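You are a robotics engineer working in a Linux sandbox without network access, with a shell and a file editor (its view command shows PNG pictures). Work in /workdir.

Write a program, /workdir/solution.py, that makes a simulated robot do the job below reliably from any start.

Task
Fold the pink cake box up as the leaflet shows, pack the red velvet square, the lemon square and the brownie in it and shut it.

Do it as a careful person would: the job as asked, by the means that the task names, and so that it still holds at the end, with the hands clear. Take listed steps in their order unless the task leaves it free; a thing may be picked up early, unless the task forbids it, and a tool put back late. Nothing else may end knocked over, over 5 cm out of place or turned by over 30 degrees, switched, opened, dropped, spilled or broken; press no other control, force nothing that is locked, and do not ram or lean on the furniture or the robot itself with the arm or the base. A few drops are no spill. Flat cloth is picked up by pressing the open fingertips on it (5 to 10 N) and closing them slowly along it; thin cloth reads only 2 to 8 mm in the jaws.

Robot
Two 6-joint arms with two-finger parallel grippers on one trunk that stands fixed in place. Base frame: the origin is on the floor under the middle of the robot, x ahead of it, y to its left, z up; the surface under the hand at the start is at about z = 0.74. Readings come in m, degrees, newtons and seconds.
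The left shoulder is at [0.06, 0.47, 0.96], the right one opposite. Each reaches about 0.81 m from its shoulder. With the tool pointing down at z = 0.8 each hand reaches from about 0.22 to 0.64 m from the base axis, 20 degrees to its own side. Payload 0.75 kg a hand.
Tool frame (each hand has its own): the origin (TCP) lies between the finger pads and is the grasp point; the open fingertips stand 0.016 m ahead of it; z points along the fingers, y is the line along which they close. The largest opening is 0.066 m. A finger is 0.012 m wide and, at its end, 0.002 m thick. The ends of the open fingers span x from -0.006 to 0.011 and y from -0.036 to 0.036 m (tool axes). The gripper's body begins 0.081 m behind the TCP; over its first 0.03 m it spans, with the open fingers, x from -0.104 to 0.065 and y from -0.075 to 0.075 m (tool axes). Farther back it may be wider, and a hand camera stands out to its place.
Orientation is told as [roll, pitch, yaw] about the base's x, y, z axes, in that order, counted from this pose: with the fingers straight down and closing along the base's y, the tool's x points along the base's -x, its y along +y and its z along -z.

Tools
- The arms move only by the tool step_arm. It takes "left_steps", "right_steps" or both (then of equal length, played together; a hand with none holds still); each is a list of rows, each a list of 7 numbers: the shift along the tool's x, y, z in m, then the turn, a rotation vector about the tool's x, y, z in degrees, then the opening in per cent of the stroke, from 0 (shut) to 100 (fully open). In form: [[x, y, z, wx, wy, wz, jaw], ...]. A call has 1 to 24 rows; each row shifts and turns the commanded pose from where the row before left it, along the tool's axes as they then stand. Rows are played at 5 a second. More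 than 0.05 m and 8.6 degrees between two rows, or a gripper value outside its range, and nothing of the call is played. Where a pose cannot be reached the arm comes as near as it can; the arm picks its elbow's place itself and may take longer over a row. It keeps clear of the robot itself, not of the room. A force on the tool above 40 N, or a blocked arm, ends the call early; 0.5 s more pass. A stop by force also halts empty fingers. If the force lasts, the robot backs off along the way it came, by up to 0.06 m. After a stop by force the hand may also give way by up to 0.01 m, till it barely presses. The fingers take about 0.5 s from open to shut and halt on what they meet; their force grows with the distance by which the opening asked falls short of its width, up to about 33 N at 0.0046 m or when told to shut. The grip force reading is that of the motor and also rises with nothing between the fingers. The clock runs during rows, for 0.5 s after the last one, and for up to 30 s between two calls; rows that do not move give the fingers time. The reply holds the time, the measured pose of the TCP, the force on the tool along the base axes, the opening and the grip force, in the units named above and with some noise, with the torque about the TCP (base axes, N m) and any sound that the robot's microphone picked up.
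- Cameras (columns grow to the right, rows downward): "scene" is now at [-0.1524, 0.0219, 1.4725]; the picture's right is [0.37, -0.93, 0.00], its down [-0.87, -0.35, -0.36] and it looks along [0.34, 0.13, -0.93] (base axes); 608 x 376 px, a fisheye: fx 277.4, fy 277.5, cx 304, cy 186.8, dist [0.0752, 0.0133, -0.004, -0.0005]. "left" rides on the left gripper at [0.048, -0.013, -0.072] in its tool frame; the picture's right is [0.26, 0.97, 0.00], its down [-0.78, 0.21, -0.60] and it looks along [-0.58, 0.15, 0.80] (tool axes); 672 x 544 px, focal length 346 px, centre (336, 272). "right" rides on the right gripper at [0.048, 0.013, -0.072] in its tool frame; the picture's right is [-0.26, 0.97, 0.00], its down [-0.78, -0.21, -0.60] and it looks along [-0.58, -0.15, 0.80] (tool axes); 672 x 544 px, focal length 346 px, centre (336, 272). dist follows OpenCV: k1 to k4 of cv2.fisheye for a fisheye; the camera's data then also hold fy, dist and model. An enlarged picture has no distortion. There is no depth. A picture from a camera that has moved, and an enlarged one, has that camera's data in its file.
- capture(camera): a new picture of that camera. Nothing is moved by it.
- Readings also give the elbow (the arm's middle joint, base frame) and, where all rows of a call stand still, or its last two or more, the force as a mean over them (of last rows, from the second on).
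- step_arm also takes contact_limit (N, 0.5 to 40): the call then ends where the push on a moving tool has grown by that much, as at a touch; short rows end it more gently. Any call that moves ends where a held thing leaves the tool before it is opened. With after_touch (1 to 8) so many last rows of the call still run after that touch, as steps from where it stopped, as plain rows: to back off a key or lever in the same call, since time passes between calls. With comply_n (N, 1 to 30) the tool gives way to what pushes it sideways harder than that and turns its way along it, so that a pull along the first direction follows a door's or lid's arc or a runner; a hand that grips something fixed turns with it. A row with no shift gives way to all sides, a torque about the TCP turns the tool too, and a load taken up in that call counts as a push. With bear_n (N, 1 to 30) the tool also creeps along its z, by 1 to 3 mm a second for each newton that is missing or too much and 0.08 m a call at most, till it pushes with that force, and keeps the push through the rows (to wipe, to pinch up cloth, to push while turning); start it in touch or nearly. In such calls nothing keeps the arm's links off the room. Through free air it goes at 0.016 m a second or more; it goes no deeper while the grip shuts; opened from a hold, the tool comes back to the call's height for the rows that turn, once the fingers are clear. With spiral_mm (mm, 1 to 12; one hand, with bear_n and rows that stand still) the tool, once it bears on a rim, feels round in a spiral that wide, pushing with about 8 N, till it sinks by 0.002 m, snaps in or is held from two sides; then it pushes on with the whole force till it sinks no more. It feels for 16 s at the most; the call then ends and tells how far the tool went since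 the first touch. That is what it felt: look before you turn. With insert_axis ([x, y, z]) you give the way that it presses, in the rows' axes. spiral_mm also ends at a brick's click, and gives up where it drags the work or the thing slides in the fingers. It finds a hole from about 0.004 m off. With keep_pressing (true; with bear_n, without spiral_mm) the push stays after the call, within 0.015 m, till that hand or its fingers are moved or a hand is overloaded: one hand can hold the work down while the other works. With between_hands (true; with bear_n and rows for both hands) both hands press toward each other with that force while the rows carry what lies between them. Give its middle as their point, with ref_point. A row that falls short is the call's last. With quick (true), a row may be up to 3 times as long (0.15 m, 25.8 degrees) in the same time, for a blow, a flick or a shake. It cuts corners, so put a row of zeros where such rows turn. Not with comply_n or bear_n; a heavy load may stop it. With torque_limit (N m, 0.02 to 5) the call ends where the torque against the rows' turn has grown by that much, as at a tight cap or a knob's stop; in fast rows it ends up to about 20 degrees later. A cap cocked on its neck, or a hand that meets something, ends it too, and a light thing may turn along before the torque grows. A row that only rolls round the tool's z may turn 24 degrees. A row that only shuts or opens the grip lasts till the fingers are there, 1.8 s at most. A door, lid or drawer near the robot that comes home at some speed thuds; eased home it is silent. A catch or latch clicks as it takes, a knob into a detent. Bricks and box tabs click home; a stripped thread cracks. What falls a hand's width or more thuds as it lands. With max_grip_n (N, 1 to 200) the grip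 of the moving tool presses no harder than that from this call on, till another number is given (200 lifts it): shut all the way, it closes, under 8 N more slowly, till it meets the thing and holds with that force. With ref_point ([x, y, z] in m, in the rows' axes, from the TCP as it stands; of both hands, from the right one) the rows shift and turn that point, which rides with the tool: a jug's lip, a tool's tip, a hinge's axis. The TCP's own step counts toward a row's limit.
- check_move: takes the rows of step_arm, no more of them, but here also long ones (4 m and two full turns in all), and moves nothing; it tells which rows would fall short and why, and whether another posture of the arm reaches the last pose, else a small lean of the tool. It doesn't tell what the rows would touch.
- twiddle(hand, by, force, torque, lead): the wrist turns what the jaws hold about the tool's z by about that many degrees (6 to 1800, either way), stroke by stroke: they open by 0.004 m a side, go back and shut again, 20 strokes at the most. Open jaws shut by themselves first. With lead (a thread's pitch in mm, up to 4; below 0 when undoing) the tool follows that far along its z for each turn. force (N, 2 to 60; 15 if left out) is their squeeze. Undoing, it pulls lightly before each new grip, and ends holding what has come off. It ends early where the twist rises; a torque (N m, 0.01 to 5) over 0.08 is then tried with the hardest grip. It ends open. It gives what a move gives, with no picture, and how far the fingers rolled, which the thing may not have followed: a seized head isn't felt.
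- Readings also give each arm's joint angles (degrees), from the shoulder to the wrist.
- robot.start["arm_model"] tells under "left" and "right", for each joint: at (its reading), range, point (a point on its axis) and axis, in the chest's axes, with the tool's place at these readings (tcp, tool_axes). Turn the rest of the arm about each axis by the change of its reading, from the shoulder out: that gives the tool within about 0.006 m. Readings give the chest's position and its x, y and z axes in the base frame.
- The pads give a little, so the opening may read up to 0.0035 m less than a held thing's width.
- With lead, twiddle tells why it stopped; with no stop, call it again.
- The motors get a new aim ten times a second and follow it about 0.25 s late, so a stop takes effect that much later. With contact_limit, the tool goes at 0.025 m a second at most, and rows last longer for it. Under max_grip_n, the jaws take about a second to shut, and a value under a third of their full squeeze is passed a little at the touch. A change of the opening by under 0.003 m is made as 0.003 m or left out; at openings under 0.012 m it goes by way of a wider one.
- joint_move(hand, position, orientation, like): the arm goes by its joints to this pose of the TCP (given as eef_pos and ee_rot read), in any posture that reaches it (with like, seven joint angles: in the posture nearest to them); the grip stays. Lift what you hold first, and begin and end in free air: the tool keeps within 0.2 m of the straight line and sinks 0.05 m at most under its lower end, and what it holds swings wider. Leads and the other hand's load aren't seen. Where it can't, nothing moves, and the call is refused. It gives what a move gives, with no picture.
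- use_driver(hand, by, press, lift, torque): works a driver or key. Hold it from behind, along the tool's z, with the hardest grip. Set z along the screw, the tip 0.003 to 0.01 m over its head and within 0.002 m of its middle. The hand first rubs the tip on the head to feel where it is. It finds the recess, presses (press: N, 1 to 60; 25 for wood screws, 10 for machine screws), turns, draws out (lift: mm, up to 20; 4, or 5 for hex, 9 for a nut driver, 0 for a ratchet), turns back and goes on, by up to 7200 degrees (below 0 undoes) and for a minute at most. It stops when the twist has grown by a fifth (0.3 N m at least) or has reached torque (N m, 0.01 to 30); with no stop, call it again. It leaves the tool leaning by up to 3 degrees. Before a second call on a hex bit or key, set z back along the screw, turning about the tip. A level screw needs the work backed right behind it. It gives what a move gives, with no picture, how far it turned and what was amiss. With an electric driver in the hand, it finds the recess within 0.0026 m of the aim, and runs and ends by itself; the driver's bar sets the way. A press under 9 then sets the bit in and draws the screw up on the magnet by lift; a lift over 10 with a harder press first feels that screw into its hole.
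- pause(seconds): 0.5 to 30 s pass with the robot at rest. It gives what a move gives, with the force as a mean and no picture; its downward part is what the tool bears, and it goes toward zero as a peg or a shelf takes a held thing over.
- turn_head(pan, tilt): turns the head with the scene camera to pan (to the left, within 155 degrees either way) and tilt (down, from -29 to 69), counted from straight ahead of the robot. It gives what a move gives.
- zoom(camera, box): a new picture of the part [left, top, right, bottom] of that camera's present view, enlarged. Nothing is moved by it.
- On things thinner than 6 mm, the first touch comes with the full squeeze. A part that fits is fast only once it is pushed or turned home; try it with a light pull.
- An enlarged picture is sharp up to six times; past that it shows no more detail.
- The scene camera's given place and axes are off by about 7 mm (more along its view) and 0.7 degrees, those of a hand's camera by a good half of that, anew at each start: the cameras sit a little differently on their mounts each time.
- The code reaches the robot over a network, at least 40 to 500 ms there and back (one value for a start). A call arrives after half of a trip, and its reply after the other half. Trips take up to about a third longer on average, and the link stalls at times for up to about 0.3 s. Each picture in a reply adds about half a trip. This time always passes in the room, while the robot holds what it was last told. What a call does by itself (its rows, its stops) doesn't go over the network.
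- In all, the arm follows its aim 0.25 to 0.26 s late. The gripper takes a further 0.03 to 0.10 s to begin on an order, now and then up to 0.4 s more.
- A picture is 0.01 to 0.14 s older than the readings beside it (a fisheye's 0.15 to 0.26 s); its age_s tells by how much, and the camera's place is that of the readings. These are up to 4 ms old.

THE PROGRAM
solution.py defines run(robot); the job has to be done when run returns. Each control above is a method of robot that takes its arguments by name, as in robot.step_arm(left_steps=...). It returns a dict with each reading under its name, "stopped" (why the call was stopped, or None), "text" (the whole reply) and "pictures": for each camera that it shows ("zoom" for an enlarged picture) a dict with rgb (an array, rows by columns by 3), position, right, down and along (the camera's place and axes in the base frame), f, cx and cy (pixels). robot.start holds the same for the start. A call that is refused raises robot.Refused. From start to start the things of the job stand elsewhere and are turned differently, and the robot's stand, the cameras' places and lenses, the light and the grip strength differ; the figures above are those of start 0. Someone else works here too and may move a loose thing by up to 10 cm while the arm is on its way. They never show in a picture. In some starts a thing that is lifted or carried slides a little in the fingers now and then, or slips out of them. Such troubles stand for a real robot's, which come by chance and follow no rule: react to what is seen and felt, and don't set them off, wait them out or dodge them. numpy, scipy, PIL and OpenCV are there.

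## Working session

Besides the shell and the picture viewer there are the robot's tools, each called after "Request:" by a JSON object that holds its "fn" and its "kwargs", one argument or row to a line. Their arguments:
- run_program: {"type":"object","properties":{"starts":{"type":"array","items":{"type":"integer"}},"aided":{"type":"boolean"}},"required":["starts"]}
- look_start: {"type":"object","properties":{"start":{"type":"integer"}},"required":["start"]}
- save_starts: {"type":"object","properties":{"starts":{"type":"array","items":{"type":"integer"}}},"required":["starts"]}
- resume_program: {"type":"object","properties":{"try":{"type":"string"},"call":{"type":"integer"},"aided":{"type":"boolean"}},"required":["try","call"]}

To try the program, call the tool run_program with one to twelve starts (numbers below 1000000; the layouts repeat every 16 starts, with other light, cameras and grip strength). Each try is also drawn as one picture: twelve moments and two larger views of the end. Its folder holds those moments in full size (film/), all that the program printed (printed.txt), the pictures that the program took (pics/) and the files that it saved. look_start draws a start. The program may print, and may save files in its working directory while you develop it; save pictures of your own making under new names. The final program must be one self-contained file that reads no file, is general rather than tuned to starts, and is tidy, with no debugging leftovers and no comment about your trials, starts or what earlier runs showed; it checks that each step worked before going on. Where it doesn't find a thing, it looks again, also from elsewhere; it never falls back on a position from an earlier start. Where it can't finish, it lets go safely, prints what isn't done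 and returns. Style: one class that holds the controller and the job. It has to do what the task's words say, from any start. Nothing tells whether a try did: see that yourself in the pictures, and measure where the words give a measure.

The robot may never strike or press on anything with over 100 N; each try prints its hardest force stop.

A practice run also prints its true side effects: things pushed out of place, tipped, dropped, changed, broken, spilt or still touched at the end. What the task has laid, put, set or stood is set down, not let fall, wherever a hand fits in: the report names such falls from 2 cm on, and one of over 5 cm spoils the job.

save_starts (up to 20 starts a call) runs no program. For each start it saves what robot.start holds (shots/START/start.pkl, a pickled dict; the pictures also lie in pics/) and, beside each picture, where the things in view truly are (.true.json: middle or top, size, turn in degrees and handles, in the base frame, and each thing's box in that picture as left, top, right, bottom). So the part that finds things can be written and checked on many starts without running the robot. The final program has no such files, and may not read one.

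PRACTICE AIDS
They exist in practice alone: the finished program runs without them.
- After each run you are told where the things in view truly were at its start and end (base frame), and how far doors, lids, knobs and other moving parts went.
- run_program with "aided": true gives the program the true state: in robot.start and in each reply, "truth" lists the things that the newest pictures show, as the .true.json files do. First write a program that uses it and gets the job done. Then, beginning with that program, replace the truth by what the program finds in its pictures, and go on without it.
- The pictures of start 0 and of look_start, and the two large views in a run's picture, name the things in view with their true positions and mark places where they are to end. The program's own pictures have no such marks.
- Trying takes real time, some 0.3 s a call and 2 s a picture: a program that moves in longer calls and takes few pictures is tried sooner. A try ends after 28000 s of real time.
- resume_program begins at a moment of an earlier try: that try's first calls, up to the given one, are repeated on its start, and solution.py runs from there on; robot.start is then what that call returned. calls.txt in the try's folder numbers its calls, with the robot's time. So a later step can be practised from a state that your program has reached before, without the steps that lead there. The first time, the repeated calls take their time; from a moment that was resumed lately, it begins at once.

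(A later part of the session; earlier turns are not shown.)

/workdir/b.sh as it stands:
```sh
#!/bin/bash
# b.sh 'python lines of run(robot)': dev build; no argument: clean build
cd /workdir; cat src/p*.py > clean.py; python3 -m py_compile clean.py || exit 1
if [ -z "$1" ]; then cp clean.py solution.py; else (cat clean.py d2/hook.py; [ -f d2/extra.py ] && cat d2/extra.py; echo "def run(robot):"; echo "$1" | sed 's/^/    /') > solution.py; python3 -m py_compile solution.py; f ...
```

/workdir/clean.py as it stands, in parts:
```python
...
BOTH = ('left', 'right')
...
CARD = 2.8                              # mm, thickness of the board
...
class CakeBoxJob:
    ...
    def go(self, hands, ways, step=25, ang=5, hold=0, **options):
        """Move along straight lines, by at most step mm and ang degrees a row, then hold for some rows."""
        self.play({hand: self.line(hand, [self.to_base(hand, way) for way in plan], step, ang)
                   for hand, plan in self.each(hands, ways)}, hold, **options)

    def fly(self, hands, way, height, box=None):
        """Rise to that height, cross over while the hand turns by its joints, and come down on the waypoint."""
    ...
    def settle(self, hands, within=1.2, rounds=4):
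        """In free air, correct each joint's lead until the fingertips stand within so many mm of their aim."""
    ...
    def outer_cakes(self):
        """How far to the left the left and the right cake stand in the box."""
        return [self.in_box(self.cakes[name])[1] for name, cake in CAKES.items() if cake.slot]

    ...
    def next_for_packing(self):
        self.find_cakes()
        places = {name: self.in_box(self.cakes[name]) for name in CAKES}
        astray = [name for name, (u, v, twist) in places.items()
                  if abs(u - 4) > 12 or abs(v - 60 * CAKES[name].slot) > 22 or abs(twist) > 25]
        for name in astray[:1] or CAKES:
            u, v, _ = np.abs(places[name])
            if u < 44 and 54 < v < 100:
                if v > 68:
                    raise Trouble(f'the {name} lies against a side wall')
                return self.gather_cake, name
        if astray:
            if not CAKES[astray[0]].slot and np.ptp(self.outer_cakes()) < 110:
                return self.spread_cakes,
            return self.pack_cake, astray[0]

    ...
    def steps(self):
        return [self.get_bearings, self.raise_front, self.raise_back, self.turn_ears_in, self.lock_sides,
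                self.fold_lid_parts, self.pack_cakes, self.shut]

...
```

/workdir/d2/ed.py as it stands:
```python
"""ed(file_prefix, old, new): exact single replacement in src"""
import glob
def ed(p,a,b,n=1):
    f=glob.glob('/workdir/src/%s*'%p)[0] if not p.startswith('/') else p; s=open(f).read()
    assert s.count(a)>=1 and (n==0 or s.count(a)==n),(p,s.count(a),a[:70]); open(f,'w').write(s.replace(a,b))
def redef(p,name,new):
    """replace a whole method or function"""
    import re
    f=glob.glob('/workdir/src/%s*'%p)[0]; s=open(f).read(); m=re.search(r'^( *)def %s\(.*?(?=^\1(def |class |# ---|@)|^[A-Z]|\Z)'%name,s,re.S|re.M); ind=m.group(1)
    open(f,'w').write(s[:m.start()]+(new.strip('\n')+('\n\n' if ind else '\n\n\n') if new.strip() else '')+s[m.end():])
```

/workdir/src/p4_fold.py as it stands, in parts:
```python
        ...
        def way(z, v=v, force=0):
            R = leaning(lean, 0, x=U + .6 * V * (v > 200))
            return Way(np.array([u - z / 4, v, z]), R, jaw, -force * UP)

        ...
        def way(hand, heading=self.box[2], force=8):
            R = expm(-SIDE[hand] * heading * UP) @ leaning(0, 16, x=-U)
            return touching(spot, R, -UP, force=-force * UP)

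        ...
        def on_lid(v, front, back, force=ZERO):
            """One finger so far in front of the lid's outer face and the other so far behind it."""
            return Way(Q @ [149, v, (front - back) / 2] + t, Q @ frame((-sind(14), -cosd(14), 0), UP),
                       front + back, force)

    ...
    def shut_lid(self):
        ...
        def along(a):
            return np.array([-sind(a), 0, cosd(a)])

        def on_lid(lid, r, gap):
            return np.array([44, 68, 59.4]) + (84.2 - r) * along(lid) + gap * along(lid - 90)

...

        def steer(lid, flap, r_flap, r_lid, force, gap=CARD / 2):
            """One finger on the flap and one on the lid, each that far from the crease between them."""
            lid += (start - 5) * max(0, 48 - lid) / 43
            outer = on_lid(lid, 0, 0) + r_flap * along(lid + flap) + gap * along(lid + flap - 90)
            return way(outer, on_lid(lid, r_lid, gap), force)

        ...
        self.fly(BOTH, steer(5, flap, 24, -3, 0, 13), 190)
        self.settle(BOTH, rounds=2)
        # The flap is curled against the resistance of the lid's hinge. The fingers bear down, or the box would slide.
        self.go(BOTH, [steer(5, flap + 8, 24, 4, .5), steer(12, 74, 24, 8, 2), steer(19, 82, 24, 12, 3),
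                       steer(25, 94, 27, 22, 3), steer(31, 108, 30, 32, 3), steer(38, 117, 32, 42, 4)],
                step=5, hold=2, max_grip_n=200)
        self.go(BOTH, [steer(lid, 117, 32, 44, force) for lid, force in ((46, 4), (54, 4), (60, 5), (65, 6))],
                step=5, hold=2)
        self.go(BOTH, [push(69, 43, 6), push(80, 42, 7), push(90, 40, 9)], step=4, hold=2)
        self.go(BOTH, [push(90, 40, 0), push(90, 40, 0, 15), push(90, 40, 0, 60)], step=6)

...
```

Request:
{"fn": "resume_program", "kwargs": {
  "try": "118_start17",
  "call": 643,
  "aided": true
}}

```text
start 17: the program ran to its end; ended at 1884 s after 237 calls; force stops 0; side effects: none; picture: runs/132_start17/film.png
truly, at the start (base frame, m): pink cake box middle [0.399, 0.019, 0.741], turned -85.0 degrees; red velvet square middle [0.498, 0.305, 0.755], turned 150.0 degrees; pink cake box inside top [0.403, 0.02, 0.743], turned -85.0 degrees; lemon square middle [0.528, 0.227, 0.754], turned -46.0 degrees; brownie middle [0.497, -0.285, 0.752], turned 37.0 degrees; pink cake box right wall top middle [0.413, -0.15, 0.741], turned to -0.0 degrees (shut 90.0, open 0.0); pink cake box right outer wall middle [0.411, -0.118, 0.741], turned to -0.0 degrees (shut 90.0, open 0.0); pink cake box right inner wall middle [0.416, -0.181, 0.741], turned to 0.0 degrees (shut 90.0, open 0.0); pink cake box right front ear middle [0.338, -0.11, 0.741], turned to -0.0 degrees (shut 90.0, open 0.0); pink cake box right back ear middle [0.48, -0.098, 0.741], turned to 0.0 degrees (shut 90.0, open 0.0); push pop lid middle [0.52, 0.473, 0.754], turned -90.0 degrees; push pop lid middle [0.43, 0.473, 0.754], turned -90.0 degrees; pink cake box right lid wing middle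 [0.552, -0.086, 0.741], turned to 0.0 degrees (shut 90.0, open 0.0); pink cake box front wall middle [0.327, 0.013, 0.741], turned to -0.0 degrees (shut 90.0, open 0.0); pink cake box left inner wall middle [0.382, 0.22, 0.741], turned to -0.0 degrees (shut 90.0, open 0.0); pink cake box back wall middle [0.472, 0.026, 0.741], turned to -0.0 degrees (shut 90.0, open 0.0)
truly, at the end (base frame, m): pink cake box middle [0.365, -0.008, 0.741], turned -91.0 degrees; butter cube middle [0.315, -0.433, 0.757], turned -85.0 degrees; butter plate middle [0.315, -0.46, 0.744], turned -90.0 degrees; butter cube middle [0.315, -0.487, 0.757], turned -94.0 degrees; creaming paddle middle [0.445, -0.46, 0.786], turned 0.0 degrees; push pop lid middle [0.43, 0.473, 0.754], turned -90.0 degrees; swirl-topped sponge middle [0.437, 0.572, 0.766], turned -90.0 degrees; pink cake box right wall top middle [0.364, -0.113, 0.8], turned to 82.3 degrees (shut 90.0, open 0.0); pink cake box right outer wall middle [0.364, -0.116, 0.771], turned to 89.6 degrees (shut 90.0, open 0.0); pink cake box right front ear middle [0.339, -0.113, 0.769], turned to 89.3 degrees (shut 90.0, open 0.0); pink cake box right inner wall middle [0.364, -0.109, 0.772], turned to 97.0 degrees (shut 90.0, open 0.0); pink cake box left wall top middle [0.366, 0.098, 0.8], turned to 83.7 degrees (shut 90.0, open 0.0); pink cake box right lid wing middle [0.366, -0.104, 0.777], turned to 93.1 degrees (shut 90.0, open 0.0); pink cake box left outer wall middle [0.366, 0.101, 0.771], turned to 89.5 degrees (shut 90.0, open 0.0); pink cake box left front ear middle [0.341, 0.098, 0.769], turned to 89.3 degrees (shut 90.0, open 0.0); pink cake box left inner wall middle [0.366, 0.094, 0.772], turned to 95.5 degrees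 (shut 90.0, open 0.0)
truly, parts that move: pink cake box right wall top turns from 90 (shut) to 0 (open) degrees: -0 at the start, -0 to 82.3 on the way, 82.3 at the end; pink cake box right outer wall turns from 90 (shut) to 0 (open) degrees: -0 at the start, -0 to 89.6 on the way, 89.6 at the end; pink cake box right inner wall turns from 90 (shut) to 0 (open) degrees: 0 at the start, 0 to 97 on the way, 97 at the end; pink cake box right front ear turns from 90 (shut) to 0 (open) degrees: -0 at the start, -0 to 89.3 on the way, 89.3 at the end; pink cake box right back ear turns from 90 (shut) to 0 (open) degrees: 0 at the start, 0 to 89.4 on the way, 89.3 at the end; pink cake box right lid wing turns from 90 (shut) to 0 (open) degrees: 0 at the start, 0 to 118.9 on the way, 93.1 at the end; pink cake box front wall turns from 90 (shut) to 0 (open) degrees: -0 at the start, -0 to 91 on the way, 89.1 at the end; pink cake box left inner wall turns from 90 (shut) to 0 (open) degrees: -0 at the start, -0 to 95.8 on the way, 95.5 at the end
#651 spoil | lid51? fl38? | 1,-2,-1 ERR[2.1 0.5 0.1] 
     side view: lid 52 flap 46 (49.7)
#675 reopen_lid | B99? lid-13? fl67? | 1,-2,-1 ERR[2.1 0.3 0.4] 
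     side view: lid 2 flap 62 (1.7)
     0,0 curled  | lid32 fl119 Li96 B90 | d0,0,-1 t0 l0,3,-9 F14,-10,-2 o47 r-2,4,-7 F12,11,-1 o47
     low  | lid57 | d-1,0,-1 t0 l1,3,-7 F10,-8,-3 o45 r-2,4,-7 F10,8,-3 o47
#688 shut3 | lid10? fl70? | 5,-2,-1 
     side view: lid 17 flap 69 (14.3)
#712 reopen_lid | B98? lid-11? fl66? | 7,-3,-1 
     side view: lid 2 flap 61 (2.1)
     5,0 curled  | lid34 | d7,-1,-1 t0 l-1,2,-9 F13,-11,-1 o47 r-1,4,-8 F14,11,-2 o47
     low  | lid59 | d5,-1,-1 t0 l1,3,-8 F11,-8,-2 o45 r-1,4,-7 F10,5,-1 o45
#725 shut3 | lid10? fl73? | 15,-2,-0 ERR[ 2.5  0.1 -0.1] 
     side view: lid 18 flap 70 (15.8)
#749 reopen_lid | B99? lid-14? | 16,-4,0 
     side view: lid 1 flap 63 (0.7)
     -5,0 curled  | lid20 fl130 | d-9,0,-1 t0 l2,4,-10 F14,-9,-1 o44 r1,6,-8 F15,9,-2 o44
     low  | lid48 | d-12,0,-1 t0 l3,4,-7 F9,-4,0 o45 r0,4,-5 F10,6,-3 o45
#762 shut3 | lid4? fl77? | 3,-1,0 ERR[ 2.4 -0.   0.5] 
     side view: lid 12 flap 46 (8.1)
#784 reopen_lid | B95? lid-10? fl69? | 4,-2,0 
     side view: lid -2 flap 67 (-2.1)
     0,6 curled  | lid23 fl118 | d-2,-1,-1 t0 l-1,4,-9 F15,-10,-3 o44 r-2,5,-8 F8,6,-4 o45
     low  | fl115 lid51 | d-3,-2,-1 t0 l-1,2,-8 F8,-8,-2 o45 r-4,3,-7 F10,8,-3 o45
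#797 shut3 | lid5? fl77? | 1,-4,-1 
     side view: lid 13 flap 40 (9.6)
#818 reopen_lid | B95? lid-11? fl70? | 3,-6,-0 ERR[2.  0.2 0. ] 
     side view: lid -3 flap 68 (-3.1)
     0,-5 curled  | lid35 fl122 | d1,0,-1 t0 l0,3,-6 F14,-11,-2 o47 r-2,2,-5 F11,7,1 o47
     low  | lid61 | d0,0,-1 t0 l2,2,-5 F10,-6,-1 o45 r1,3,-4 F9,6,-1 o46
#831 shut3 | lid16? fl76? | 6,-6,-0 
     side view: lid 21 flap 74 (18.0)
#855 reopen_lid | B96? lid-12? fl70? | 7,-8,-0 ERR[ 2.5  0.3 -0. ] 
     side view: lid -1 flap 65 (-2.0)
#867 shut_lid | lid82? fl95? | -8,-9,-0 
     side view: lid 90 flap 88 (91.5)
#877 press_lid | lid80? fl89? | -8,-9,-0 
     side view: lid 89 flap 86 (91.5)
end #880 sim 1884s real 117s cpu 28s
```

```bash
cd /workdir && python3 - <<'E'
exec(open('d2/ed.py').read())
s=open('src/p4_fold.py').read()
a=s.index("        def steer(lid, flap, r_flap, r_lid, force, gap=CARD / 2):"); b=s.index("        self.go(BOTH, [push(69, 43, 6)")
s=s[:a]+'''        def steer(lid, flap, r, force, gap=CARD / 2, over=CARD / 2):
            """One finger on the flap and the other on the lid, r mm from the crease between them."""
            lid += start * max(0, 30 - lid) / 30
            outer = on_lid(lid, 0, 0) + 31 * along(lid + flap) + over * along(lid + flap - 90)
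            return way(outer, on_lid(lid, r, gap), force)

        def push(lid, r, force, gap=CARD / 2):
            return way(on_lid(lid, r, gap) - 64 * U, on_lid(lid, r, gap), force)

        self.fly(BOTH, steer(0, flap, 4, 0, 16, 14), 190)
        self.settle(BOTH, rounds=2)
        # The flap is curled while the lid is still upright, so that the push goes down through the box.
        self.go(BOTH, [steer(0, flap, 18, 0, 10), steer(5, 76, 34, 1, 8), steer(8, 90, 44, 2, 6),
                       steer(11, 103, 46, 3, 3), steer(15, 113, 46, 3), steer(24, 113, 45, 3)],
                step=5, hold=2, max_grip_n=200)
        self.go(BOTH, [steer(lid, 113, 44, force) for lid, force in ((35, 4), (46, 4), (54, 4), (60, 5), (65, 6))],
                step=5, hold=2)
'''+s[b:]
open('src/p4_fold.py','w').write(s)
E
for a in "0 0 0" "-16 10 -3" "16 -10 4"; do echo == $a; python3 d2/mock.py $a shut_lid; done; grep -n "spread_cakes" -A3 runs/118_start20/log.txt | head -40
```

```text
== 0 0 0
   shut_lid:1366 L flap 4, R flap 4
   shut_lid:1367 L flap 4, R flap 4
rows 104
== -16 10 -3
   shut_lid:1364 R j4 10
   shut_lid:1366 L flap 4, R flap 4
   shut_lid:1367 L flap 4, R flap 4
rows 105
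== 16 -10 4
   shut_lid:1366 L flap 4, R flap 4
   shut_lid:1367 L flap 4, R flap 4
rows 105
37:#517 spread_cakes |  | -8,1,1 
38-     red 17,336,5 (17,335,5) | lem 10,55,-3 (8,54,-9) | bro 4,-57,0 (4,-50,0)
39:#527 spread_cakes |  | -7,2,1 ERR[ 2.1 -0.3 -0.6] 
40-     red 17,336,5 (17,334,5) | lem 10,56,-4 (7,56,-9) | bro 4,-57,0 (4,-51,0)
41:#536 spread_cakes |  | -7,2,1 
42-     red 16,334,5 (16,333,5) | lem 10,58,-5 (8,57,-10) | bro 3,-57,0 (3,-52,0)
43:#550 spread_cakes |  | -7,2,1 
44-     red 16,334,5 (17,333,5) | lem 10,58,-5 (8,57,-10) | bro 3,-57,0 (3,-52,0)
45:#564 spread_cakes |  | -7,2,1 
46-     red 17,335,5 (17,333,5) | lem 11,58,-5 (7,58,-5) | bro 4,-57,0 (3,-52,0)
47-#581 pack_cake r |  | -7,2,1 
48-     red 5,2,0 (2,1,1)
```

```bash
cd /workdir && python3 - <<'E'
exec(open('d2/ed.py').read())
ed('p6',"np.ptp(self.outer_cakes()) < 110","np.ptp(self.outer_cakes()) < 104")
E
./b.sh "global QUIET; QUIET=True; s=begin(robot); play(s)"
```

```text
(no output)
```

Request:
{"fn": "run_program", "kwargs": {
  "starts": [32,33,34,35,36,37,38,39,40,41,42,43],
  "aided": true
}}

```text
start 32: the program ran to its end; ended at 1544 s after 669 calls; force stops 0; side effects: none; picture: runs/133_start32/film.png
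truly, at the start (base frame, m): pink cake box middle [0.397, -0.014, 0.741], turned -79.0 degrees; red velvet square middle [0.295, 0.29, 0.755], turned 57.0 degrees; pink cake box inside top [0.401, -0.013, 0.743], turned -79.0 degrees; lemon square middle [0.461, 0.26, 0.754], turned -25.0 degrees; brownie middle [0.338, -0.296, 0.752], turned -91.0 degrees; pink cake box left inner wall middle [0.358, 0.184, 0.741], turned to 0.0 degrees (shut 90.0, open 0.0); pink cake box left wall top middle [0.364, 0.153, 0.741], turned to -0.0 degrees (shut 90.0, open 0.0); pink cake box left outer wall middle [0.371, 0.121, 0.741], turned to -0.0 degrees (shut 90.0, open 0.0); push pop lid middle [0.43, 0.423, 0.754], turned -90.0 degrees; pink cake box left back ear middle [0.443, 0.121, 0.741], turned to 0.0 degrees (shut 90.0, open 0.0); pink cake box front wall middle [0.325, -0.028, 0.741], turned to -0.0 degrees (shut 90.0, open 0.0); pink cake box left lid wing middle [0.515, 0.129, 0.741], turned to 0.0 degrees (shut 90.0, open 0.0); push pop lid middle [0.52, 0.423, 0.754], turned -90.0 degrees; pink cake box right front ear middle [0.351, -0.149, 0.741], turned to -0.0 degrees (shut 90.0, open 0.0); pink cake box left front ear middle [0.303, 0.094, 0.741], turned to -0.0 degrees (shut 90.0, open 0.0); pink cake box right outer wall middle [0.423, -0.149, 0.741], turned to -0.0 degrees (shut 90.0, open 0.0)
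truly, at the end (base frame, m): pink cake box middle [0.354, -0.002, 0.741], turned -91.0 degrees; butter cube middle [0.315, -0.483, 0.757], turned -85.0 degrees; push pop lid middle [0.43, 0.423, 0.754], turned -90.0 degrees; butter plate middle [0.315, -0.51, 0.744], turned -90.0 degrees; butter cube middle [0.315, -0.537, 0.757], turned -94.0 degrees; creaming paddle middle [0.445, -0.51, 0.786], turned 0.0 degrees; swirl-topped sponge middle [0.437, 0.522, 0.766], turned -90.0 degrees; push pop lid middle [0.52, 0.423, 0.754], turned -90.0 degrees; flat-topped sponge middle [0.513, 0.522, 0.761], turned -90.0 degrees; pink cake box right wall top middle [0.352, -0.107, 0.8], turned to 82.3 degrees (shut 90.0, open 0.0); pink cake box left wall top middle [0.355, 0.103, 0.8], turned to 86.0 degrees (shut 90.0, open 0.0); sponge board middle [0.475, 0.56, 0.744], turned -90.0 degrees; flat-topped sponge middle [0.437, 0.598, 0.761], turned -90.0 degrees; pink cake box right outer wall middle [0.352, -0.11, 0.771], turned to 89.6 degrees (shut 90.0, open 0.0); pink cake box left outer wall middle [0.355, 0.107, 0.771], turned to 89.5 degrees (shut 90.0, open 0.0); pink cake box right front ear middle [0.326, -0.106, 0.769], turned to 89.3 degrees (shut 90.0, open 0.0)
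truly, parts that move: pink cake box left inner wall turns from 90 (shut) to 0 (open) degrees: 0 at the start, 0 to 115.1 on the way, 93.3 at the end; pink cake box left wall top turns from 90 (shut) to 0 (open) degrees: -0 at the start, -0.9 to 104.1 on the way, 86 at the end; pink cake box left outer wall turns from 90 (shut) to 0 (open) degrees: -0 at the start, -0.1 to 90.6 on the way, 89.5 at the end; pink cake box left back ear turns from 90 (shut) to 0 (open) degrees: 0 at the start, -24.6 to 136.3 on the way, 89.3 at the end; pink cake box front wall turns from 90 (shut) to 0 (open) degrees: -0 at the start, -0 to 122.5 on the way, 90.6 at the end; pink cake box left lid wing turns from 90 (shut) to 0 (open) degrees: 0 at the start, 0 to 172 on the way, 94.1 at the end; pink cake box right front ear turns from 90 (shut) to 0 (open) degrees: -0 at the start, -1 to 128.5 on the way, 89.3 at the end; pink cake box left front ear turns from 90 (shut) to 0 (open) degrees: -0 at the start, -0.1 to 141.6 on the way, 89.3 at the end
b [park_cake: a path is out of reach] pacaL pacaB pacaR [park_cake: a path is out of reach] pacaL pacaL slbl prfr sqfr slbl prwi slbl prwi roba slbl foeaL foeaR prsiR prsiR slbl lisiR rosiR* prsiL lisiL rosiL* stfr fofl shbo fowi pacaL pacaB spca pacaR gacaL gacaB sqwiL sqwiR stba shli shli shli [side view: lid 12 flap 32 (12.7)] stba shli [side view: lid 89 flap 90 (91.3)] prli [side view: lid 90 flap 90 (91.3)] end #669 sim 1544s real 1575s cpu 62s

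start 33: the program ran to its end; ended at 1462 s after 673 calls; force stops 0; side effects: none; picture: runs/133_start33/film.png
truly, at the start (base frame, m): pink cake box middle [0.399, 0.019, 0.741], turned -85.0 degrees; red velvet square middle [0.498, 0.305, 0.755], turned 150.0 degrees; pink cake box inside top [0.403, 0.02, 0.743], turned -85.0 degrees; lemon square middle [0.528, 0.227, 0.754], turned -46.0 degrees; brownie middle [0.497, -0.285, 0.752], turned 37.0 degrees; pink cake box right front ear middle [0.338, -0.11, 0.741], turned to -0.0 degrees (shut 90.0, open 0.0); pink cake box front wall middle [0.327, 0.013, 0.741], turned to -0.0 degrees (shut 90.0, open 0.0); pink cake box right outer wall middle [0.411, -0.118, 0.741], turned to -0.0 degrees (shut 90.0, open 0.0); pink cake box left inner wall middle [0.382, 0.22, 0.741], turned to -0.0 degrees (shut 90.0, open 0.0); pink cake box right wall top middle [0.413, -0.15, 0.741], turned to -0.0 degrees (shut 90.0, open 0.0); pink cake box left wall top middle [0.385, 0.189, 0.741], turned to -0.0 degrees (shut 90.0, open 0.0); pink cake box left outer wall middle [0.388, 0.156, 0.741], turned to -0.0 degrees (shut 90.0, open 0.0); pink cake box right inner wall middle [0.416, -0.181, 0.741], turned to 0.0 degrees (shut 90.0, open 0.0); pink cake box left front ear middle [0.318, 0.137, 0.741], turned to -0.0 degrees (shut 90.0, open 0.0); pink cake box right back ear middle [0.48, -0.098, 0.741], turned to 0.0 degrees (shut 90.0, open 0.0); pink cake box left back ear middle [0.46, 0.149, 0.741], turned to 0.0 degrees (shut 90.0, open 0.0)
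truly, at the end (base frame, m): pink cake box middle [0.375, 0.006, 0.741], turned -89.0 degrees; butter cube middle [0.315, -0.433, 0.757], turned -85.0 degrees; butter plate middle [0.315, -0.46, 0.744], turned -90.0 degrees; butter cube middle [0.315, -0.487, 0.757], turned -94.0 degrees; creaming paddle middle [0.445, -0.46, 0.786], turned 0.0 degrees; push pop lid middle [0.43, 0.473, 0.754], turned -90.0 degrees; swirl-topped sponge middle [0.437, 0.572, 0.766], turned -90.0 degrees; pink cake box left wall top middle [0.373, 0.111, 0.8], turned to 83.8 degrees (shut 90.0, open 0.0); pink cake box left outer wall middle [0.373, 0.114, 0.771], turned to 89.5 degrees (shut 90.0, open 0.0); pink cake box right wall top middle [0.376, -0.099, 0.8], turned to 84.3 degrees (shut 90.0, open 0.0); pink cake box left front ear middle [0.348, 0.111, 0.769], turned to 89.3 degrees (shut 90.0, open 0.0); pink cake box left inner wall middle [0.374, 0.107, 0.772], turned to 95.5 degrees (shut 90.0, open 0.0); pink cake box left lid wing middle [0.375, 0.102, 0.777], turned to 93.5 degrees (shut 90.0, open 0.0); pink cake box right outer wall middle [0.376, -0.103, 0.771], turned to 89.5 degrees (shut 90.0, open 0.0); pink cake box right front ear middle [0.351, -0.1, 0.769], turned to 89.3 degrees (shut 90.0, open 0.0); pink cake box right inner wall middle [0.376, -0.096, 0.772], turned to 95.0 degrees (shut 90.0, open 0.0)
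truly, parts that move: pink cake box right front ear turns from 90 (shut) to 0 (open) degrees: -0 at the start, -0 to 127.8 on the way, 89.3 at the end; pink cake box front wall turns from 90 (shut) to 0 (open) degrees: -0 at the start, -0 to 121.5 on the way, 90.5 at the end; pink cake box right outer wall turns from 90 (shut) to 0 (open) degrees: -0 at the start, -0.1 to 90.6 on the way, 89.5 at the end; pink cake box left inner wall turns from 90 (shut) to 0 (open) degrees: -0 at the start, -0 to 112.7 on the way, 95.5 at the end; pink cake box right wall top turns from 90 (shut) to 0 (open) degrees: -0 at the start, -1.4 to 103.5 on the way, 84.3 at the end; pink cake box left wall top turns from 90 (shut) to 0 (open) degrees: -0 at the start, -1.5 to 103.8 on the way, 83.8 at the end; pink cake box left outer wall turns from 90 (shut) to 0 (open) degrees: -0 at the start, -0.1 to 90.6 on the way, 89.5 at the end; pink cake box right inner wall turns from 90 (shut) to 0 (open) degrees: 0 at the start, 0 to 111.4 on the way, 95 at the end
b pacaL pacaB pacaR slbl prfr slbl sqfr slbl prwi slbl prwi slbl roba slbl foeaL foeaR prsiR prsiR lisiR rosiR* prsiL prsiL lisiL rosiL* shbo stfr fofl shbo fowi pacaL pacaB spca pacaR gacaL gacaB sqwiL sqwiR stba shli shli shli [side view: lid 10 flap 44 (7.4716329285786856)] stba sqwiR shli [side view: lid 90 flap 85 (91.0)] prli [side view: lid 89 flap 90 (91.3)] end #673 sim 1462s real 1570s cpu 64s

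start 34: the program ran to its end; ended at 1309 s after 600 calls; force stops 0; side effects: none; picture: runs/133_start34/film.png
truly, at the start (base frame, m): pink cake box middle [0.331, 0.067, 0.741], turned -70.0 degrees; red velvet square middle [0.415, 0.312, 0.755], turned -31.0 degrees; pink cake box inside top [0.335, 0.068, 0.743], turned -70.0 degrees; lemon square middle [0.556, 0.323, 0.754], turned -55.0 degrees; brownie middle [0.433, -0.281, 0.752], turned 74.0 degrees; pink cake box right outer wall middle [0.377, -0.063, 0.741], turned to -0.0 degrees (shut 90.0, open 0.0); pink cake box right front ear middle [0.306, -0.074, 0.741], turned to -0.0 degrees (shut 90.0, open 0.0); pink cake box right wall top middle [0.388, -0.093, 0.741], turned to -0.0 degrees (shut 90.0, open 0.0); pink cake box right back ear middle [0.44, -0.026, 0.741], turned to 0.0 degrees (shut 90.0, open 0.0); pink cake box right inner wall middle [0.399, -0.123, 0.741], turned to -0.0 degrees (shut 90.0, open 0.0); pink cake box front wall middle [0.263, 0.042, 0.741], turned to -0.0 degrees (shut 90.0, open 0.0); pink cake box back wall middle [0.4, 0.091, 0.741], turned to -0.0 degrees (shut 90.0, open 0.0); pink cake box right lid wing middle [0.506, 0.005, 0.741], turned to 0.0 degrees (shut 90.0, open 0.0); pink cake box lid middle [0.467, 0.116, 0.741], turned to -0.0 degrees (shut 90.0, open 0.0); pink cake box left back ear middle [0.356, 0.207, 0.741], turned to 0.0 degrees (shut 90.0, open 0.0); pink cake box left lid wing middle [0.427, 0.226, 0.741], turned to 0.0 degrees (shut 90.0, open 0.0)
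truly, at the end (base frame, m): pink cake box middle [0.353, -0.006, 0.741], turned -93.0 degrees; butter cube middle [0.315, -0.433, 0.757], turned -85.0 degrees; butter plate middle [0.315, -0.46, 0.744], turned -90.0 degrees; butter cube middle [0.315, -0.487, 0.757], turned -94.0 degrees; creaming paddle middle [0.445, -0.46, 0.786], turned 0.0 degrees; push pop lid middle [0.43, 0.473, 0.754], turned -90.0 degrees; swirl-topped sponge middle [0.437, 0.572, 0.766], turned -90.0 degrees; pink cake box left wall top middle [0.358, 0.1, 0.8], turned to 84.8 degrees (shut 90.0, open 0.0); pink cake box right wall top middle [0.348, -0.111, 0.8], turned to 81.6 degrees (shut 90.0, open 0.0); pink cake box left outer wall middle [0.359, 0.103, 0.771], turned to 89.5 degrees (shut 90.0, open 0.0); pink cake box left front ear middle [0.333, 0.101, 0.769], turned to 89.3 degrees (shut 90.0, open 0.0); pink cake box right outer wall middle [0.348, -0.114, 0.771], turned to 89.6 degrees (shut 90.0, open 0.0); pink cake box left inner wall middle [0.358, 0.096, 0.772], turned to 94.5 degrees (shut 90.0, open 0.0); pink cake box right front ear middle [0.323, -0.109, 0.769], turned to 89.3 degrees (shut 90.0, open 0.0); pink cake box right inner wall middle [0.349, -0.107, 0.772], turned to 97.7 degrees (shut 90.0, open 0.0); pink cake box left lid wing middle [0.36, 0.09, 0.777], turned to 93.7 degrees (shut 90.0, open 0.0)
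truly, parts that move: pink cake box right outer wall turns from 90 (shut) to 0 (open) degrees: -0 at the start, -0.1 to 90.6 on the way, 89.6 at the end; pink cake box right front ear turns from 90 (shut) to 0 (open) degrees: -0 at the start, -0.1 to 128.4 on the way, 89.3 at the end; pink cake box right wall top turns from 90 (shut) to 0 (open) degrees: -0 at the start, -1.4 to 104.1 on the way, 81.6 at the end; pink cake box right back ear turns from 90 (shut) to 0 (open) degrees: 0 at the start, -23.1 to 131.1 on the way, 89.4 at the end; pink cake box right inner wall turns from 90 (shut) to 0 (open) degrees: -0 at the start, -0 to 117 on the way, 97.7 at the end; pink cake box front wall turns from 90 (shut) to 0 (open) degrees: -0 at the start, -0 to 122.5 on the way, 90.6 at the end; pink cake box back wall turns from 90 (shut) to 0 (open) degrees: -0 at the start, -0 to 94.4 on the way, 68.6 at the end; pink cake box right lid wing turns from 90 (shut) to 0 (open) degrees: 0 at the start, -15.9 to 172 on the way, 93.8 at the end
b pacaB pacaR slbl prfr sqfr slbl prwi slbl prwi slbl roba slbl foeaL foeaR prsiR prsiR slbl lisiR rosiR* prsiL lisiL rosiL* stfr fofl shbo fowi pacaL pacaB spca pacaR gacaL gacaB sqwiL sqwiR stba shli [side view: lid 89 flap 89 (90.4)] prli [side view: lid 85 flap 111 (91.5)] end #600 sim 1308s real 1384s cpu 48s

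start 35: the program ran to its end; ended at 1520 s after 715 calls; force stops 1, the hardest at 40 N; side effects: none; picture: runs/133_start35/film.png
truly, at the start (base frame, m): pink cake box middle [0.35, -0.027, 0.741], turned -76.0 degrees; red velvet square middle [0.345, 0.232, 0.755], turned 17.0 degrees; pink cake box inside top [0.354, -0.026, 0.743], turned -76.0 degrees; lemon square middle [0.465, 0.226, 0.754], turned -23.0 degrees; brownie middle [0.602, -0.301, 0.752], turned 108.0 degrees; pink cake box right front ear middle [0.31, -0.165, 0.741], turned to -0.0 degrees (shut 90.0, open 0.0); pink cake box right outer wall middle [0.383, -0.161, 0.741], turned to 0.0 degrees (shut 90.0, open 0.0); pink cake box front wall middle [0.279, -0.045, 0.741], turned to 0.0 degrees (shut 90.0, open 0.0); pink cake box right wall top middle [0.391, -0.192, 0.741], turned to -0.0 degrees (shut 90.0, open 0.0); pink cake box right back ear middle [0.449, -0.131, 0.741], turned to 0.0 degrees (shut 90.0, open 0.0); pink cake box right inner wall middle [0.398, -0.223, 0.741], turned to -0.0 degrees (shut 90.0, open 0.0); pink cake box back wall middle [0.421, -0.01, 0.741], turned to -0.0 degrees (shut 90.0, open 0.0); pink cake box left wall top middle [0.31, 0.138, 0.741], turned to -0.0 degrees (shut 90.0, open 0.0); pink cake box left outer wall middle [0.317, 0.106, 0.741], turned to -0.0 degrees (shut 90.0, open 0.0); pink cake box left inner wall middle [0.302, 0.168, 0.741], turned to -0.0 degrees (shut 90.0, open 0.0); pink cake box left back ear middle [0.39, 0.11, 0.741], turned to 0.0 degrees (shut 90.0, open 0.0)
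truly, at the end (base frame, m): pink cake box middle [0.363, 0.0, 0.741], turned -92.0 degrees; push pop lid middle [0.43, 0.373, 0.754], turned -90.0 degrees; swirl-topped sponge middle [0.437, 0.472, 0.766], turned -90.0 degrees; butter cube middle [0.315, -0.533, 0.757], turned -85.0 degrees; push pop lid middle [0.52, 0.373, 0.754], turned -90.0 degrees; flat-topped sponge middle [0.437, 0.548, 0.761], turned -90.0 degrees; butter plate middle [0.315, -0.56, 0.744], turned -90.0 degrees; sponge board middle [0.475, 0.51, 0.744], turned -90.0 degrees; creaming paddle middle [0.445, -0.56, 0.786], turned 0.0 degrees; butter cube middle [0.315, -0.587, 0.757], turned -94.0 degrees; pink cake box left wall top middle [0.366, 0.105, 0.8], turned to 81.4 degrees (shut 90.0, open 0.0); pink cake box right wall top middle [0.36, -0.105, 0.8], turned to 79.8 degrees (shut 90.0, open 0.0); swirl-topped sponge middle [0.513, 0.548, 0.766], turned -90.0 degrees; pink cake box left outer wall middle [0.367, 0.109, 0.771], turned to 89.6 degrees (shut 90.0, open 0.0); pink cake box left front ear middle [0.341, 0.106, 0.769], turned to 89.3 degrees (shut 90.0, open 0.0); pink cake box right outer wall middle [0.36, -0.108, 0.771], turned to 89.6 degrees (shut 90.0, open 0.0)
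truly, parts that move: pink cake box right front ear turns from 90 (shut) to 0 (open) degrees: -0 at the start, -0.2 to 127.2 on the way, 89.3 at the end; pink cake box right outer wall turns from 90 (shut) to 0 (open) degrees: 0 at the start, -0.1 to 90.6 on the way, 89.6 at the end; pink cake box front wall turns from 90 (shut) to 0 (open) degrees: 0 at the start, 0 to 114 on the way, 89.1 at the end; pink cake box right wall top turns from 90 (shut) to 0 (open) degrees: -0 at the start, -1.6 to 95.2 on the way, 79.8 at the end; pink cake box right back ear turns from 90 (shut) to 0 (open) degrees: 0 at the start, -21.8 to 132.8 on the way, 89.3 at the end; pink cake box right inner wall turns from 90 (shut) to 0 (open) degrees: -0 at the start, -0.1 to 115.2 on the way, 99.4 at the end; pink cake box back wall turns from 90 (shut) to 0 (open) degrees: -0 at the start, -0 to 98.4 on the way, 91.3 at the end; pink cake box left wall top turns from 90 (shut) to 0 (open) degrees: -0 at the start, -1.6 to 95.6 on the way, 81.4 at the end
b pacaL pacaR slbl [prise_front: the arm was stopped: stopped in row 3 (right hand): the f] prfr! slbl sqfr slbl prwi slbl prwi slbl roba slbl foeaL foeaR prsiR prsiR slbl lisiR rosiR* prsiL prsiL lisiL rosiL* shbo stfr fofl shbo fowi pacaL pacaB spca pacaR gacaL gacaB sqwiL sqwiR stba shli shli shli [side view: lid 6 flap 61 (4.8)] stba sqwiL sqwiR shli [side view: lid 90 flap 84 (91.3)] prli [side view: lid 89 flap 86 (91.4)] end #715 sim 1519s real 1617s cpu 66s

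start 36: the program ran to its end; ended at 1061 s after 521 calls; force stops 0; side effects: none; picture: runs/133_start36/film.png
truly, at the start (base frame, m): pink cake box middle [0.344, -0.013, 0.741], turned -74.0 degrees; red velvet square middle [0.379, 0.278, 0.755], turned -54.0 degrees; pink cake box inside top [0.348, -0.012, 0.743], turned -74.0 degrees; lemon square middle [0.47, 0.243, 0.754], turned -130.0 degrees; brownie middle [0.396, -0.29, 0.752], turned 150.0 degrees; pink cake box front wall middle [0.274, -0.033, 0.741], turned to -0.0 degrees (shut 90.0, open 0.0); pink cake box left inner wall middle [0.287, 0.18, 0.741], turned to -0.0 degrees (shut 90.0, open 0.0); pink cake box right front ear middle [0.31, -0.152, 0.741], turned to -0.0 degrees (shut 90.0, open 0.0); pink cake box left back ear middle [0.377, 0.126, 0.741], turned to 0.0 degrees (shut 90.0, open 0.0); pink cake box left wall top middle [0.296, 0.15, 0.741], turned to -0.0 degrees (shut 90.0, open 0.0); pink cake box left lid wing middle [0.449, 0.141, 0.741], turned to 0.0 degrees (shut 90.0, open 0.0); pink cake box left outer wall middle [0.305, 0.119, 0.741], turned to -0.0 degrees (shut 90.0, open 0.0); pink cake box right outer wall middle [0.383, -0.145, 0.741], turned to -0.0 degrees (shut 90.0, open 0.0); pink cake box back wall middle [0.414, 0.008, 0.741], turned to -0.0 degrees (shut 90.0, open 0.0); pink cake box right wall top middle [0.392, -0.176, 0.741], turned to -0.0 degrees (shut 90.0, open 0.0); pink cake box left front ear middle [0.241, 0.086, 0.741], turned to -0.0 degrees (shut 90.0, open 0.0)
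truly, at the end (base frame, m): pink cake box middle [0.369, -0.005, 0.741], turned -91.0 degrees; red velvet square middle [0.378, 0.331, 0.755], turned -85.0 degrees; pink cake box inside top [0.373, -0.005, 0.743], turned -91.0 degrees; lemon square middle [0.55, 0.241, 0.754], turned 96.0 degrees; brownie middle [0.391, -0.341, 0.752], turned 173.0 degrees; butter cube middle [0.315, -0.433, 0.757], turned -85.0 degrees; butter plate middle [0.315, -0.46, 0.744], turned -90.0 degrees; butter cube middle [0.315, -0.487, 0.757], turned -94.0 degrees; creaming paddle middle [0.445, -0.46, 0.786], turned 0.0 degrees; push pop lid middle [0.43, 0.473, 0.754], turned -90.0 degrees; pink cake box left lid wing middle [0.426, 0.11, 0.836], turned to 24.3 degrees (shut 90.0, open 0.0); swirl-topped sponge middle [0.437, 0.572, 0.766], turned -90.0 degrees; pink cake box right lid wing middle [0.432, -0.124, 0.837], turned to -3.0 degrees (shut 90.0, open 0.0); pink cake box left wall top middle [0.37, 0.1, 0.8], turned to 87.4 degrees (shut 90.0, open 0.0); pink cake box right wall top middle [0.368, -0.11, 0.8], turned to 82.7 degrees (shut 90.0, open 0.0); pink cake box left outer wall middle [0.37, 0.103, 0.771], turned to 89.5 degrees (shut 90.0, open 0.0)
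truly, parts that move: pink cake box front wall turns from 90 (shut) to 0 (open) degrees: -0 at the start, -0 to 121.4 on the way, 90.8 at the end; pink cake box left inner wall turns from 90 (shut) to 0 (open) degrees: -0 at the start, -0 to 117.9 on the way, 91.9 at the end; pink cake box right front ear turns from 90 (shut) to 0 (open) degrees: -0 at the start, -3.2 to 143.2 on the way, 89.3 at the end; pink cake box left back ear turns from 90 (shut) to 0 (open) degrees: 0 at the start, -21.9 to 129 on the way, 89.1 at the end; pink cake box left wall top turns from 90 (shut) to 0 (open) degrees: -0 at the start, -1.6 to 106.2 on the way, 87.4 at the end; pink cake box left lid wing turns from 90 (shut) to 0 (open) degrees: 0 at the start, 0 to 68.6 on the way, 24.3 at the end; pink cake box left outer wall turns from 90 (shut) to 0 (open) degrees: -0 at the start, -0.1 to 90.6 on the way, 89.5 at the end; pink cake box right outer wall turns from 90 (shut) to 0 (open) degrees: -0 at the start, -0.1 to 90.6 on the way, 89.5 at the end
b pacaL pacaB pacaR slbl prfr sqfr slbl prwi prwi slbl roba slbl foeaL foeaR prsiR prsiR slbl lisiR rosiR* prsiL lisiL rosiL* stfr shbo fofl shbo [fold_wings: a path is out of reach] fowi shbo [fold_wings: a path is out of reach] fowi shbo [fold_wings: a path is out of reach] fowi shbo NOT DONE: the tuck flap and the wings are not folded 
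 end #521 sim 1061s real 1130s cpu 41s

start 37: the program ran to its end; ended at 1493 s after 624 calls; force stops 0; side effects: none; picture: runs/133_start37/film.png
truly, at the start (base frame, m): pink cake box middle [0.335, 0.01, 0.741], turned -100.0 degrees; red velvet square middle [0.286, 0.252, 0.755], turned 4.0 degrees; pink cake box inside top [0.339, 0.009, 0.743], turned -100.0 degrees; lemon square middle [0.524, 0.233, 0.754], turned 53.0 degrees; brownie middle [0.48, -0.317, 0.752], turned -157.0 degrees; pink cake box left inner wall middle [0.37, 0.208, 0.741], turned to -0.0 degrees (shut 90.0, open 0.0); pink cake box right outer wall middle [0.312, -0.126, 0.741], turned to -0.0 degrees (shut 90.0, open 0.0); pink cake box left wall top middle [0.364, 0.177, 0.741], turned to -0.0 degrees (shut 90.0, open 0.0); pink cake box right wall top middle [0.306, -0.157, 0.741], turned to -0.0 degrees (shut 90.0, open 0.0); pink cake box right back ear middle [0.384, -0.124, 0.741], turned to 0.0 degrees (shut 90.0, open 0.0); pink cake box right inner wall middle [0.301, -0.188, 0.741], turned to 0.0 degrees (shut 90.0, open 0.0); pink cake box left outer wall middle [0.359, 0.145, 0.741], turned to -0.0 degrees (shut 90.0, open 0.0); pink cake box right front ear middle [0.244, -0.1, 0.741], turned to -0.0 degrees (shut 90.0, open 0.0); pink cake box left back ear middle [0.427, 0.12, 0.741], turned to 0.0 degrees (shut 90.0, open 0.0); pink cake box right lid wing middle [0.457, -0.131, 0.741], turned to 0.0 degrees (shut 90.0, open 0.0); pink cake box left front ear middle [0.286, 0.144, 0.741], turned to -0.0 degrees (shut 90.0, open 0.0)
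truly, at the end (base frame, m): pink cake box middle [0.365, -0.006, 0.741], turned -90.0 degrees; butter cube middle [0.315, -0.433, 0.757], turned -85.0 degrees; butter plate middle [0.315, -0.46, 0.744], turned -90.0 degrees; butter cube middle [0.315, -0.487, 0.757], turned -94.0 degrees; creaming paddle middle [0.445, -0.46, 0.786], turned 0.0 degrees; push pop lid middle [0.43, 0.473, 0.754], turned -90.0 degrees; swirl-topped sponge middle [0.437, 0.572, 0.766], turned -90.0 degrees; pink cake box right wall top middle [0.365, -0.112, 0.8], turned to 84.9 degrees (shut 90.0, open 0.0); pink cake box left wall top middle [0.364, 0.099, 0.8], turned to 83.1 degrees (shut 90.0, open 0.0); pink cake box right outer wall middle [0.365, -0.115, 0.771], turned to 89.5 degrees (shut 90.0, open 0.0); pink cake box right front ear middle [0.34, -0.112, 0.769], turned to 89.3 degrees (shut 90.0, open 0.0); pink cake box right inner wall middle [0.365, -0.108, 0.772], turned to 94.4 degrees (shut 90.0, open 0.0); pink cake box left outer wall middle [0.364, 0.102, 0.771], turned to 89.6 degrees (shut 90.0, open 0.0); pink cake box right lid wing middle [0.367, -0.102, 0.777], turned to 93.7 degrees (shut 90.0, open 0.0); pink cake box left front ear middle [0.339, 0.099, 0.769], turned to 89.3 degrees (shut 90.0, open 0.0); pink cake box left inner wall middle [0.364, 0.095, 0.772], turned to 96.1 degrees (shut 90.0, open 0.0)
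truly, parts that move: pink cake box left inner wall turns from 90 (shut) to 0 (open) degrees: -0 at the start, -0 to 114.5 on the way, 96.1 at the end; pink cake box right outer wall turns from 90 (shut) to 0 (open) degrees: -0 at the start, -0.1 to 90.6 on the way, 89.5 at the end; pink cake box left wall top turns from 90 (shut) to 0 (open) degrees: -0 at the start, -1.5 to 105.6 on the way, 83.1 at the end; pink cake box right wall top turns from 90 (shut) to 0 (open) degrees: -0 at the start, -1.5 to 105.4 on the way, 84.9 at the end; pink cake box right back ear turns from 90 (shut) to 0 (open) degrees: 0 at the start, -24.4 to 129.1 on the way, 89.3 at the end; pink cake box right inner wall turns from 90 (shut) to 0 (open) degrees: 0 at the start, 0 to 114.8 on the way, 94.4 at the end; pink cake box left outer wall turns from 90 (shut) to 0 (open) degrees: -0 at the start, -0.1 to 90.6 on the way, 89.6 at the end; pink cake box right front ear turns from 90 (shut) to 0 (open) degrees: -0 at the start, -0 to 128.6 on the way, 89.3 at the end
b pacaL pacaB pacaR slbl prfr prfr sqfr slbl prwi slbl prwi roba slbl foeaL foeaR prsiR lisiR rosiR* prsiL lisiL rosiL* stfr fofl fowi shbo pacaL pacaB spca pacaR gacaL gacaB sqwiL sqwiR stba shli shli shli [side view: lid 6 flap 57 (5.1419854891534555)] stba sqwiL shli [side view: lid 90 flap 86 (90.4)] prli [side view: lid 90 flap 88 (91.5)] end #624 sim 1493s real 1595s cpu 56s

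start 38: the program ran to its end; ended at 1406 s after 639 calls; force stops 0; side effects: none; picture: runs/133_start38/film.png
truly, at the start (base frame, m): pink cake box middle [0.334, -0.056, 0.741], turned -74.0 degrees; red velvet square middle [0.399, 0.254, 0.755], turned -17.0 degrees; pink cake box inside top [0.338, -0.055, 0.743], turned -74.0 degrees; lemon square middle [0.297, 0.242, 0.754], turned 77.0 degrees; brownie middle [0.281, -0.306, 0.752], turned -174.0 degrees; pink cake box right outer wall middle [0.373, -0.188, 0.741], turned to -0.0 degrees (shut 90.0, open 0.0); pink cake box right back ear middle [0.438, -0.155, 0.741], turned to 0.0 degrees (shut 90.0, open 0.0); pink cake box right wall top middle [0.382, -0.219, 0.741], turned to -0.0 degrees (shut 90.0, open 0.0); pink cake box right inner wall middle [0.391, -0.249, 0.741], turned to 0.0 degrees (shut 90.0, open 0.0); pink cake box right front ear middle [0.301, -0.195, 0.741], turned to -0.0 degrees (shut 90.0, open 0.0); pink cake box left inner wall middle [0.277, 0.137, 0.741], turned to -0.0 degrees (shut 90.0, open 0.0); pink cake box back wall middle [0.404, -0.035, 0.741], turned to -0.0 degrees (shut 90.0, open 0.0); pink cake box left wall top middle [0.286, 0.107, 0.741], turned to -0.0 degrees (shut 90.0, open 0.0); pink cake box right lid wing middle [0.505, -0.128, 0.741], turned to 0.0 degrees (shut 90.0, open 0.0); pink cake box left back ear middle [0.368, 0.083, 0.741], turned to 0.0 degrees (shut 90.0, open 0.0); pink cake box left outer wall middle [0.295, 0.076, 0.741], turned to -0.0 degrees (shut 90.0, open 0.0)
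truly, at the end (base frame, m): pink cake box middle [0.373, 0.0, 0.741], turned -91.0 degrees; push pop lid middle [0.38, 0.423, 0.754], turned -90.0 degrees; butter cube middle [0.265, -0.483, 0.757], turned -85.0 degrees; creaming paddle middle [0.395, -0.51, 0.786], turned 0.0 degrees; push pop lid middle [0.47, 0.423, 0.754], turned -90.0 degrees; swirl-topped sponge middle [0.387, 0.522, 0.766], turned -90.0 degrees; butter plate middle [0.265, -0.51, 0.744], turned -90.0 degrees; butter cube middle [0.265, -0.537, 0.757], turned -94.0 degrees; flat-topped sponge middle [0.463, 0.522, 0.761], turned -90.0 degrees; sponge board middle [0.425, 0.56, 0.744], turned -90.0 degrees; flat-topped sponge middle [0.387, 0.598, 0.761], turned -90.0 degrees; pink cake box left wall top middle [0.375, 0.105, 0.8], turned to 84.0 degrees (shut 90.0, open 0.0); pink cake box right wall top middle [0.37, -0.105, 0.8], turned to 82.7 degrees (shut 90.0, open 0.0); pink cake box left outer wall middle [0.376, 0.108, 0.771], turned to 89.5 degrees (shut 90.0, open 0.0); creaming tub lid middle [0.545, -0.515, 0.757], turned -90.0 degrees; pink cake box left front ear middle [0.35, 0.106, 0.769], turned to 89.3 degrees (shut 90.0, open 0.0)
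truly, parts that move: pink cake box right outer wall turns from 90 (shut) to 0 (open) degrees: -0 at the start, -0.1 to 90.6 on the way, 89.6 at the end; pink cake box right back ear turns from 90 (shut) to 0 (open) degrees: 0 at the start, -25.4 to 131.7 on the way, 89.3 at the end; pink cake box right wall top turns from 90 (shut) to 0 (open) degrees: -0 at the start, -1.5 to 104.4 on the way, 82.7 at the end; pink cake box right inner wall turns from 90 (shut) to 0 (open) degrees: 0 at the start, 0 to 114.8 on the way, 96.6 at the end; pink cake box right front ear turns from 90 (shut) to 0 (open) degrees: -0 at the start, -1.2 to 128.8 on the way, 89.3 at the end; pink cake box left inner wall turns from 90 (shut) to 0 (open) degrees: -0 at the start, -0 to 114.4 on the way, 95.2 at the end; pink cake box back wall turns from 90 (shut) to 0 (open) degrees: -0 at the start, -0 to 95.6 on the way, 90.9 at the end; pink cake box left wall top turns from 90 (shut) to 0 (open) degrees: -0 at the start, -1.6 to 104.7 on the way, 84 at the end
b pacaL pacaB pacaR slbl prfr sqfr slbl prwi prwi slbl roba slbl foeaL foeaR prsiR prsiR slbl lisiR rosiR* prsiL lisiL rosiL* shbo stfr fofl shbo fowi pacaL pacaB spca pacaR gacaL gacaB sqwiL sqwiR stba shli shli shli [side view: lid 6 flap 52 (4.0)] stba sqwiR shli [side view: lid 90 flap 90 (91.3)] prli [side view: lid 89 flap 90 (91.5)] end #639 sim 1406s real 1494s cpu 60s

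start 39: the program ran to its end; ended at 1575 s after 690 calls; force stops 0; side effects: none; picture: runs/133_start39/film.png
truly, at the start (base frame, m): pink cake box middle [0.347, -0.011, 0.741], turned -82.0 degrees; red velvet square middle [0.338, 0.334, 0.755], turned 145.0 degrees; pink cake box inside top [0.351, -0.011, 0.743], turned -82.0 degrees; lemon square middle [0.418, 0.264, 0.754], turned 124.0 degrees; brownie middle [0.433, -0.307, 0.752], turned -84.0 degrees; pink cake box right outer wall middle [0.367, -0.147, 0.741], turned to -0.0 degrees (shut 90.0, open 0.0); pink cake box right front ear middle [0.294, -0.144, 0.741], turned to -0.0 degrees (shut 90.0, open 0.0); pink cake box right wall top middle [0.371, -0.179, 0.741], turned to -0.0 degrees (shut 90.0, open 0.0); pink cake box right back ear middle [0.436, -0.124, 0.741], turned to 0.0 degrees (shut 90.0, open 0.0); pink cake box front wall middle [0.275, -0.021, 0.741], turned to -0.0 degrees (shut 90.0, open 0.0); pink cake box right inner wall middle [0.376, -0.211, 0.741], turned to 0.0 degrees (shut 90.0, open 0.0); pink cake box back wall middle [0.42, -0.001, 0.741], turned to -0.0 degrees (shut 90.0, open 0.0); pink cake box left wall top middle [0.324, 0.157, 0.741], turned to -0.0 degrees (shut 90.0, open 0.0); pink cake box left outer wall middle [0.328, 0.125, 0.741], turned to -0.0 degrees (shut 90.0, open 0.0); pink cake box left inner wall middle [0.319, 0.188, 0.741], turned to -0.0 degrees (shut 90.0, open 0.0); pink cake box right lid wing middle [0.506, -0.108, 0.741], turned to 0.0 degrees (shut 90.0, open 0.0)
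truly, at the end (base frame, m): pink cake box middle [0.37, 0.002, 0.741], turned -92.0 degrees; butter cube middle [0.315, -0.433, 0.757], turned -85.0 degrees; butter plate middle [0.315, -0.46, 0.744], turned -90.0 degrees; butter cube middle [0.315, -0.487, 0.757], turned -94.0 degrees; creaming paddle middle [0.445, -0.46, 0.786], turned 0.0 degrees; push pop lid middle [0.43, 0.473, 0.754], turned -90.0 degrees; swirl-topped sponge middle [0.437, 0.572, 0.766], turned -90.0 degrees; pink cake box right wall top middle [0.367, -0.103, 0.8], turned to 82.5 degrees (shut 90.0, open 0.0); pink cake box left wall top middle [0.373, 0.107, 0.8], turned to 84.0 degrees (shut 90.0, open 0.0); pink cake box right outer wall middle [0.367, -0.106, 0.771], turned to 89.6 degrees (shut 90.0, open 0.0); pink cake box left outer wall middle [0.373, 0.111, 0.771], turned to 89.5 degrees (shut 90.0, open 0.0); pink cake box left front ear middle [0.347, 0.108, 0.769], turned to 89.3 degrees (shut 90.0, open 0.0); pink cake box right front ear middle [0.341, -0.102, 0.769], turned to 89.3 degrees (shut 90.0, open 0.0); pink cake box right inner wall middle [0.367, -0.099, 0.772], turned to 96.7 degrees (shut 90.0, open 0.0); pink cake box left inner wall middle [0.373, 0.104, 0.772], turned to 95.2 degrees (shut 90.0, open 0.0); pink cake box right lid wing middle [0.369, -0.091, 0.777], turned to 99.0 degrees (shut 90.0, open 0.0)
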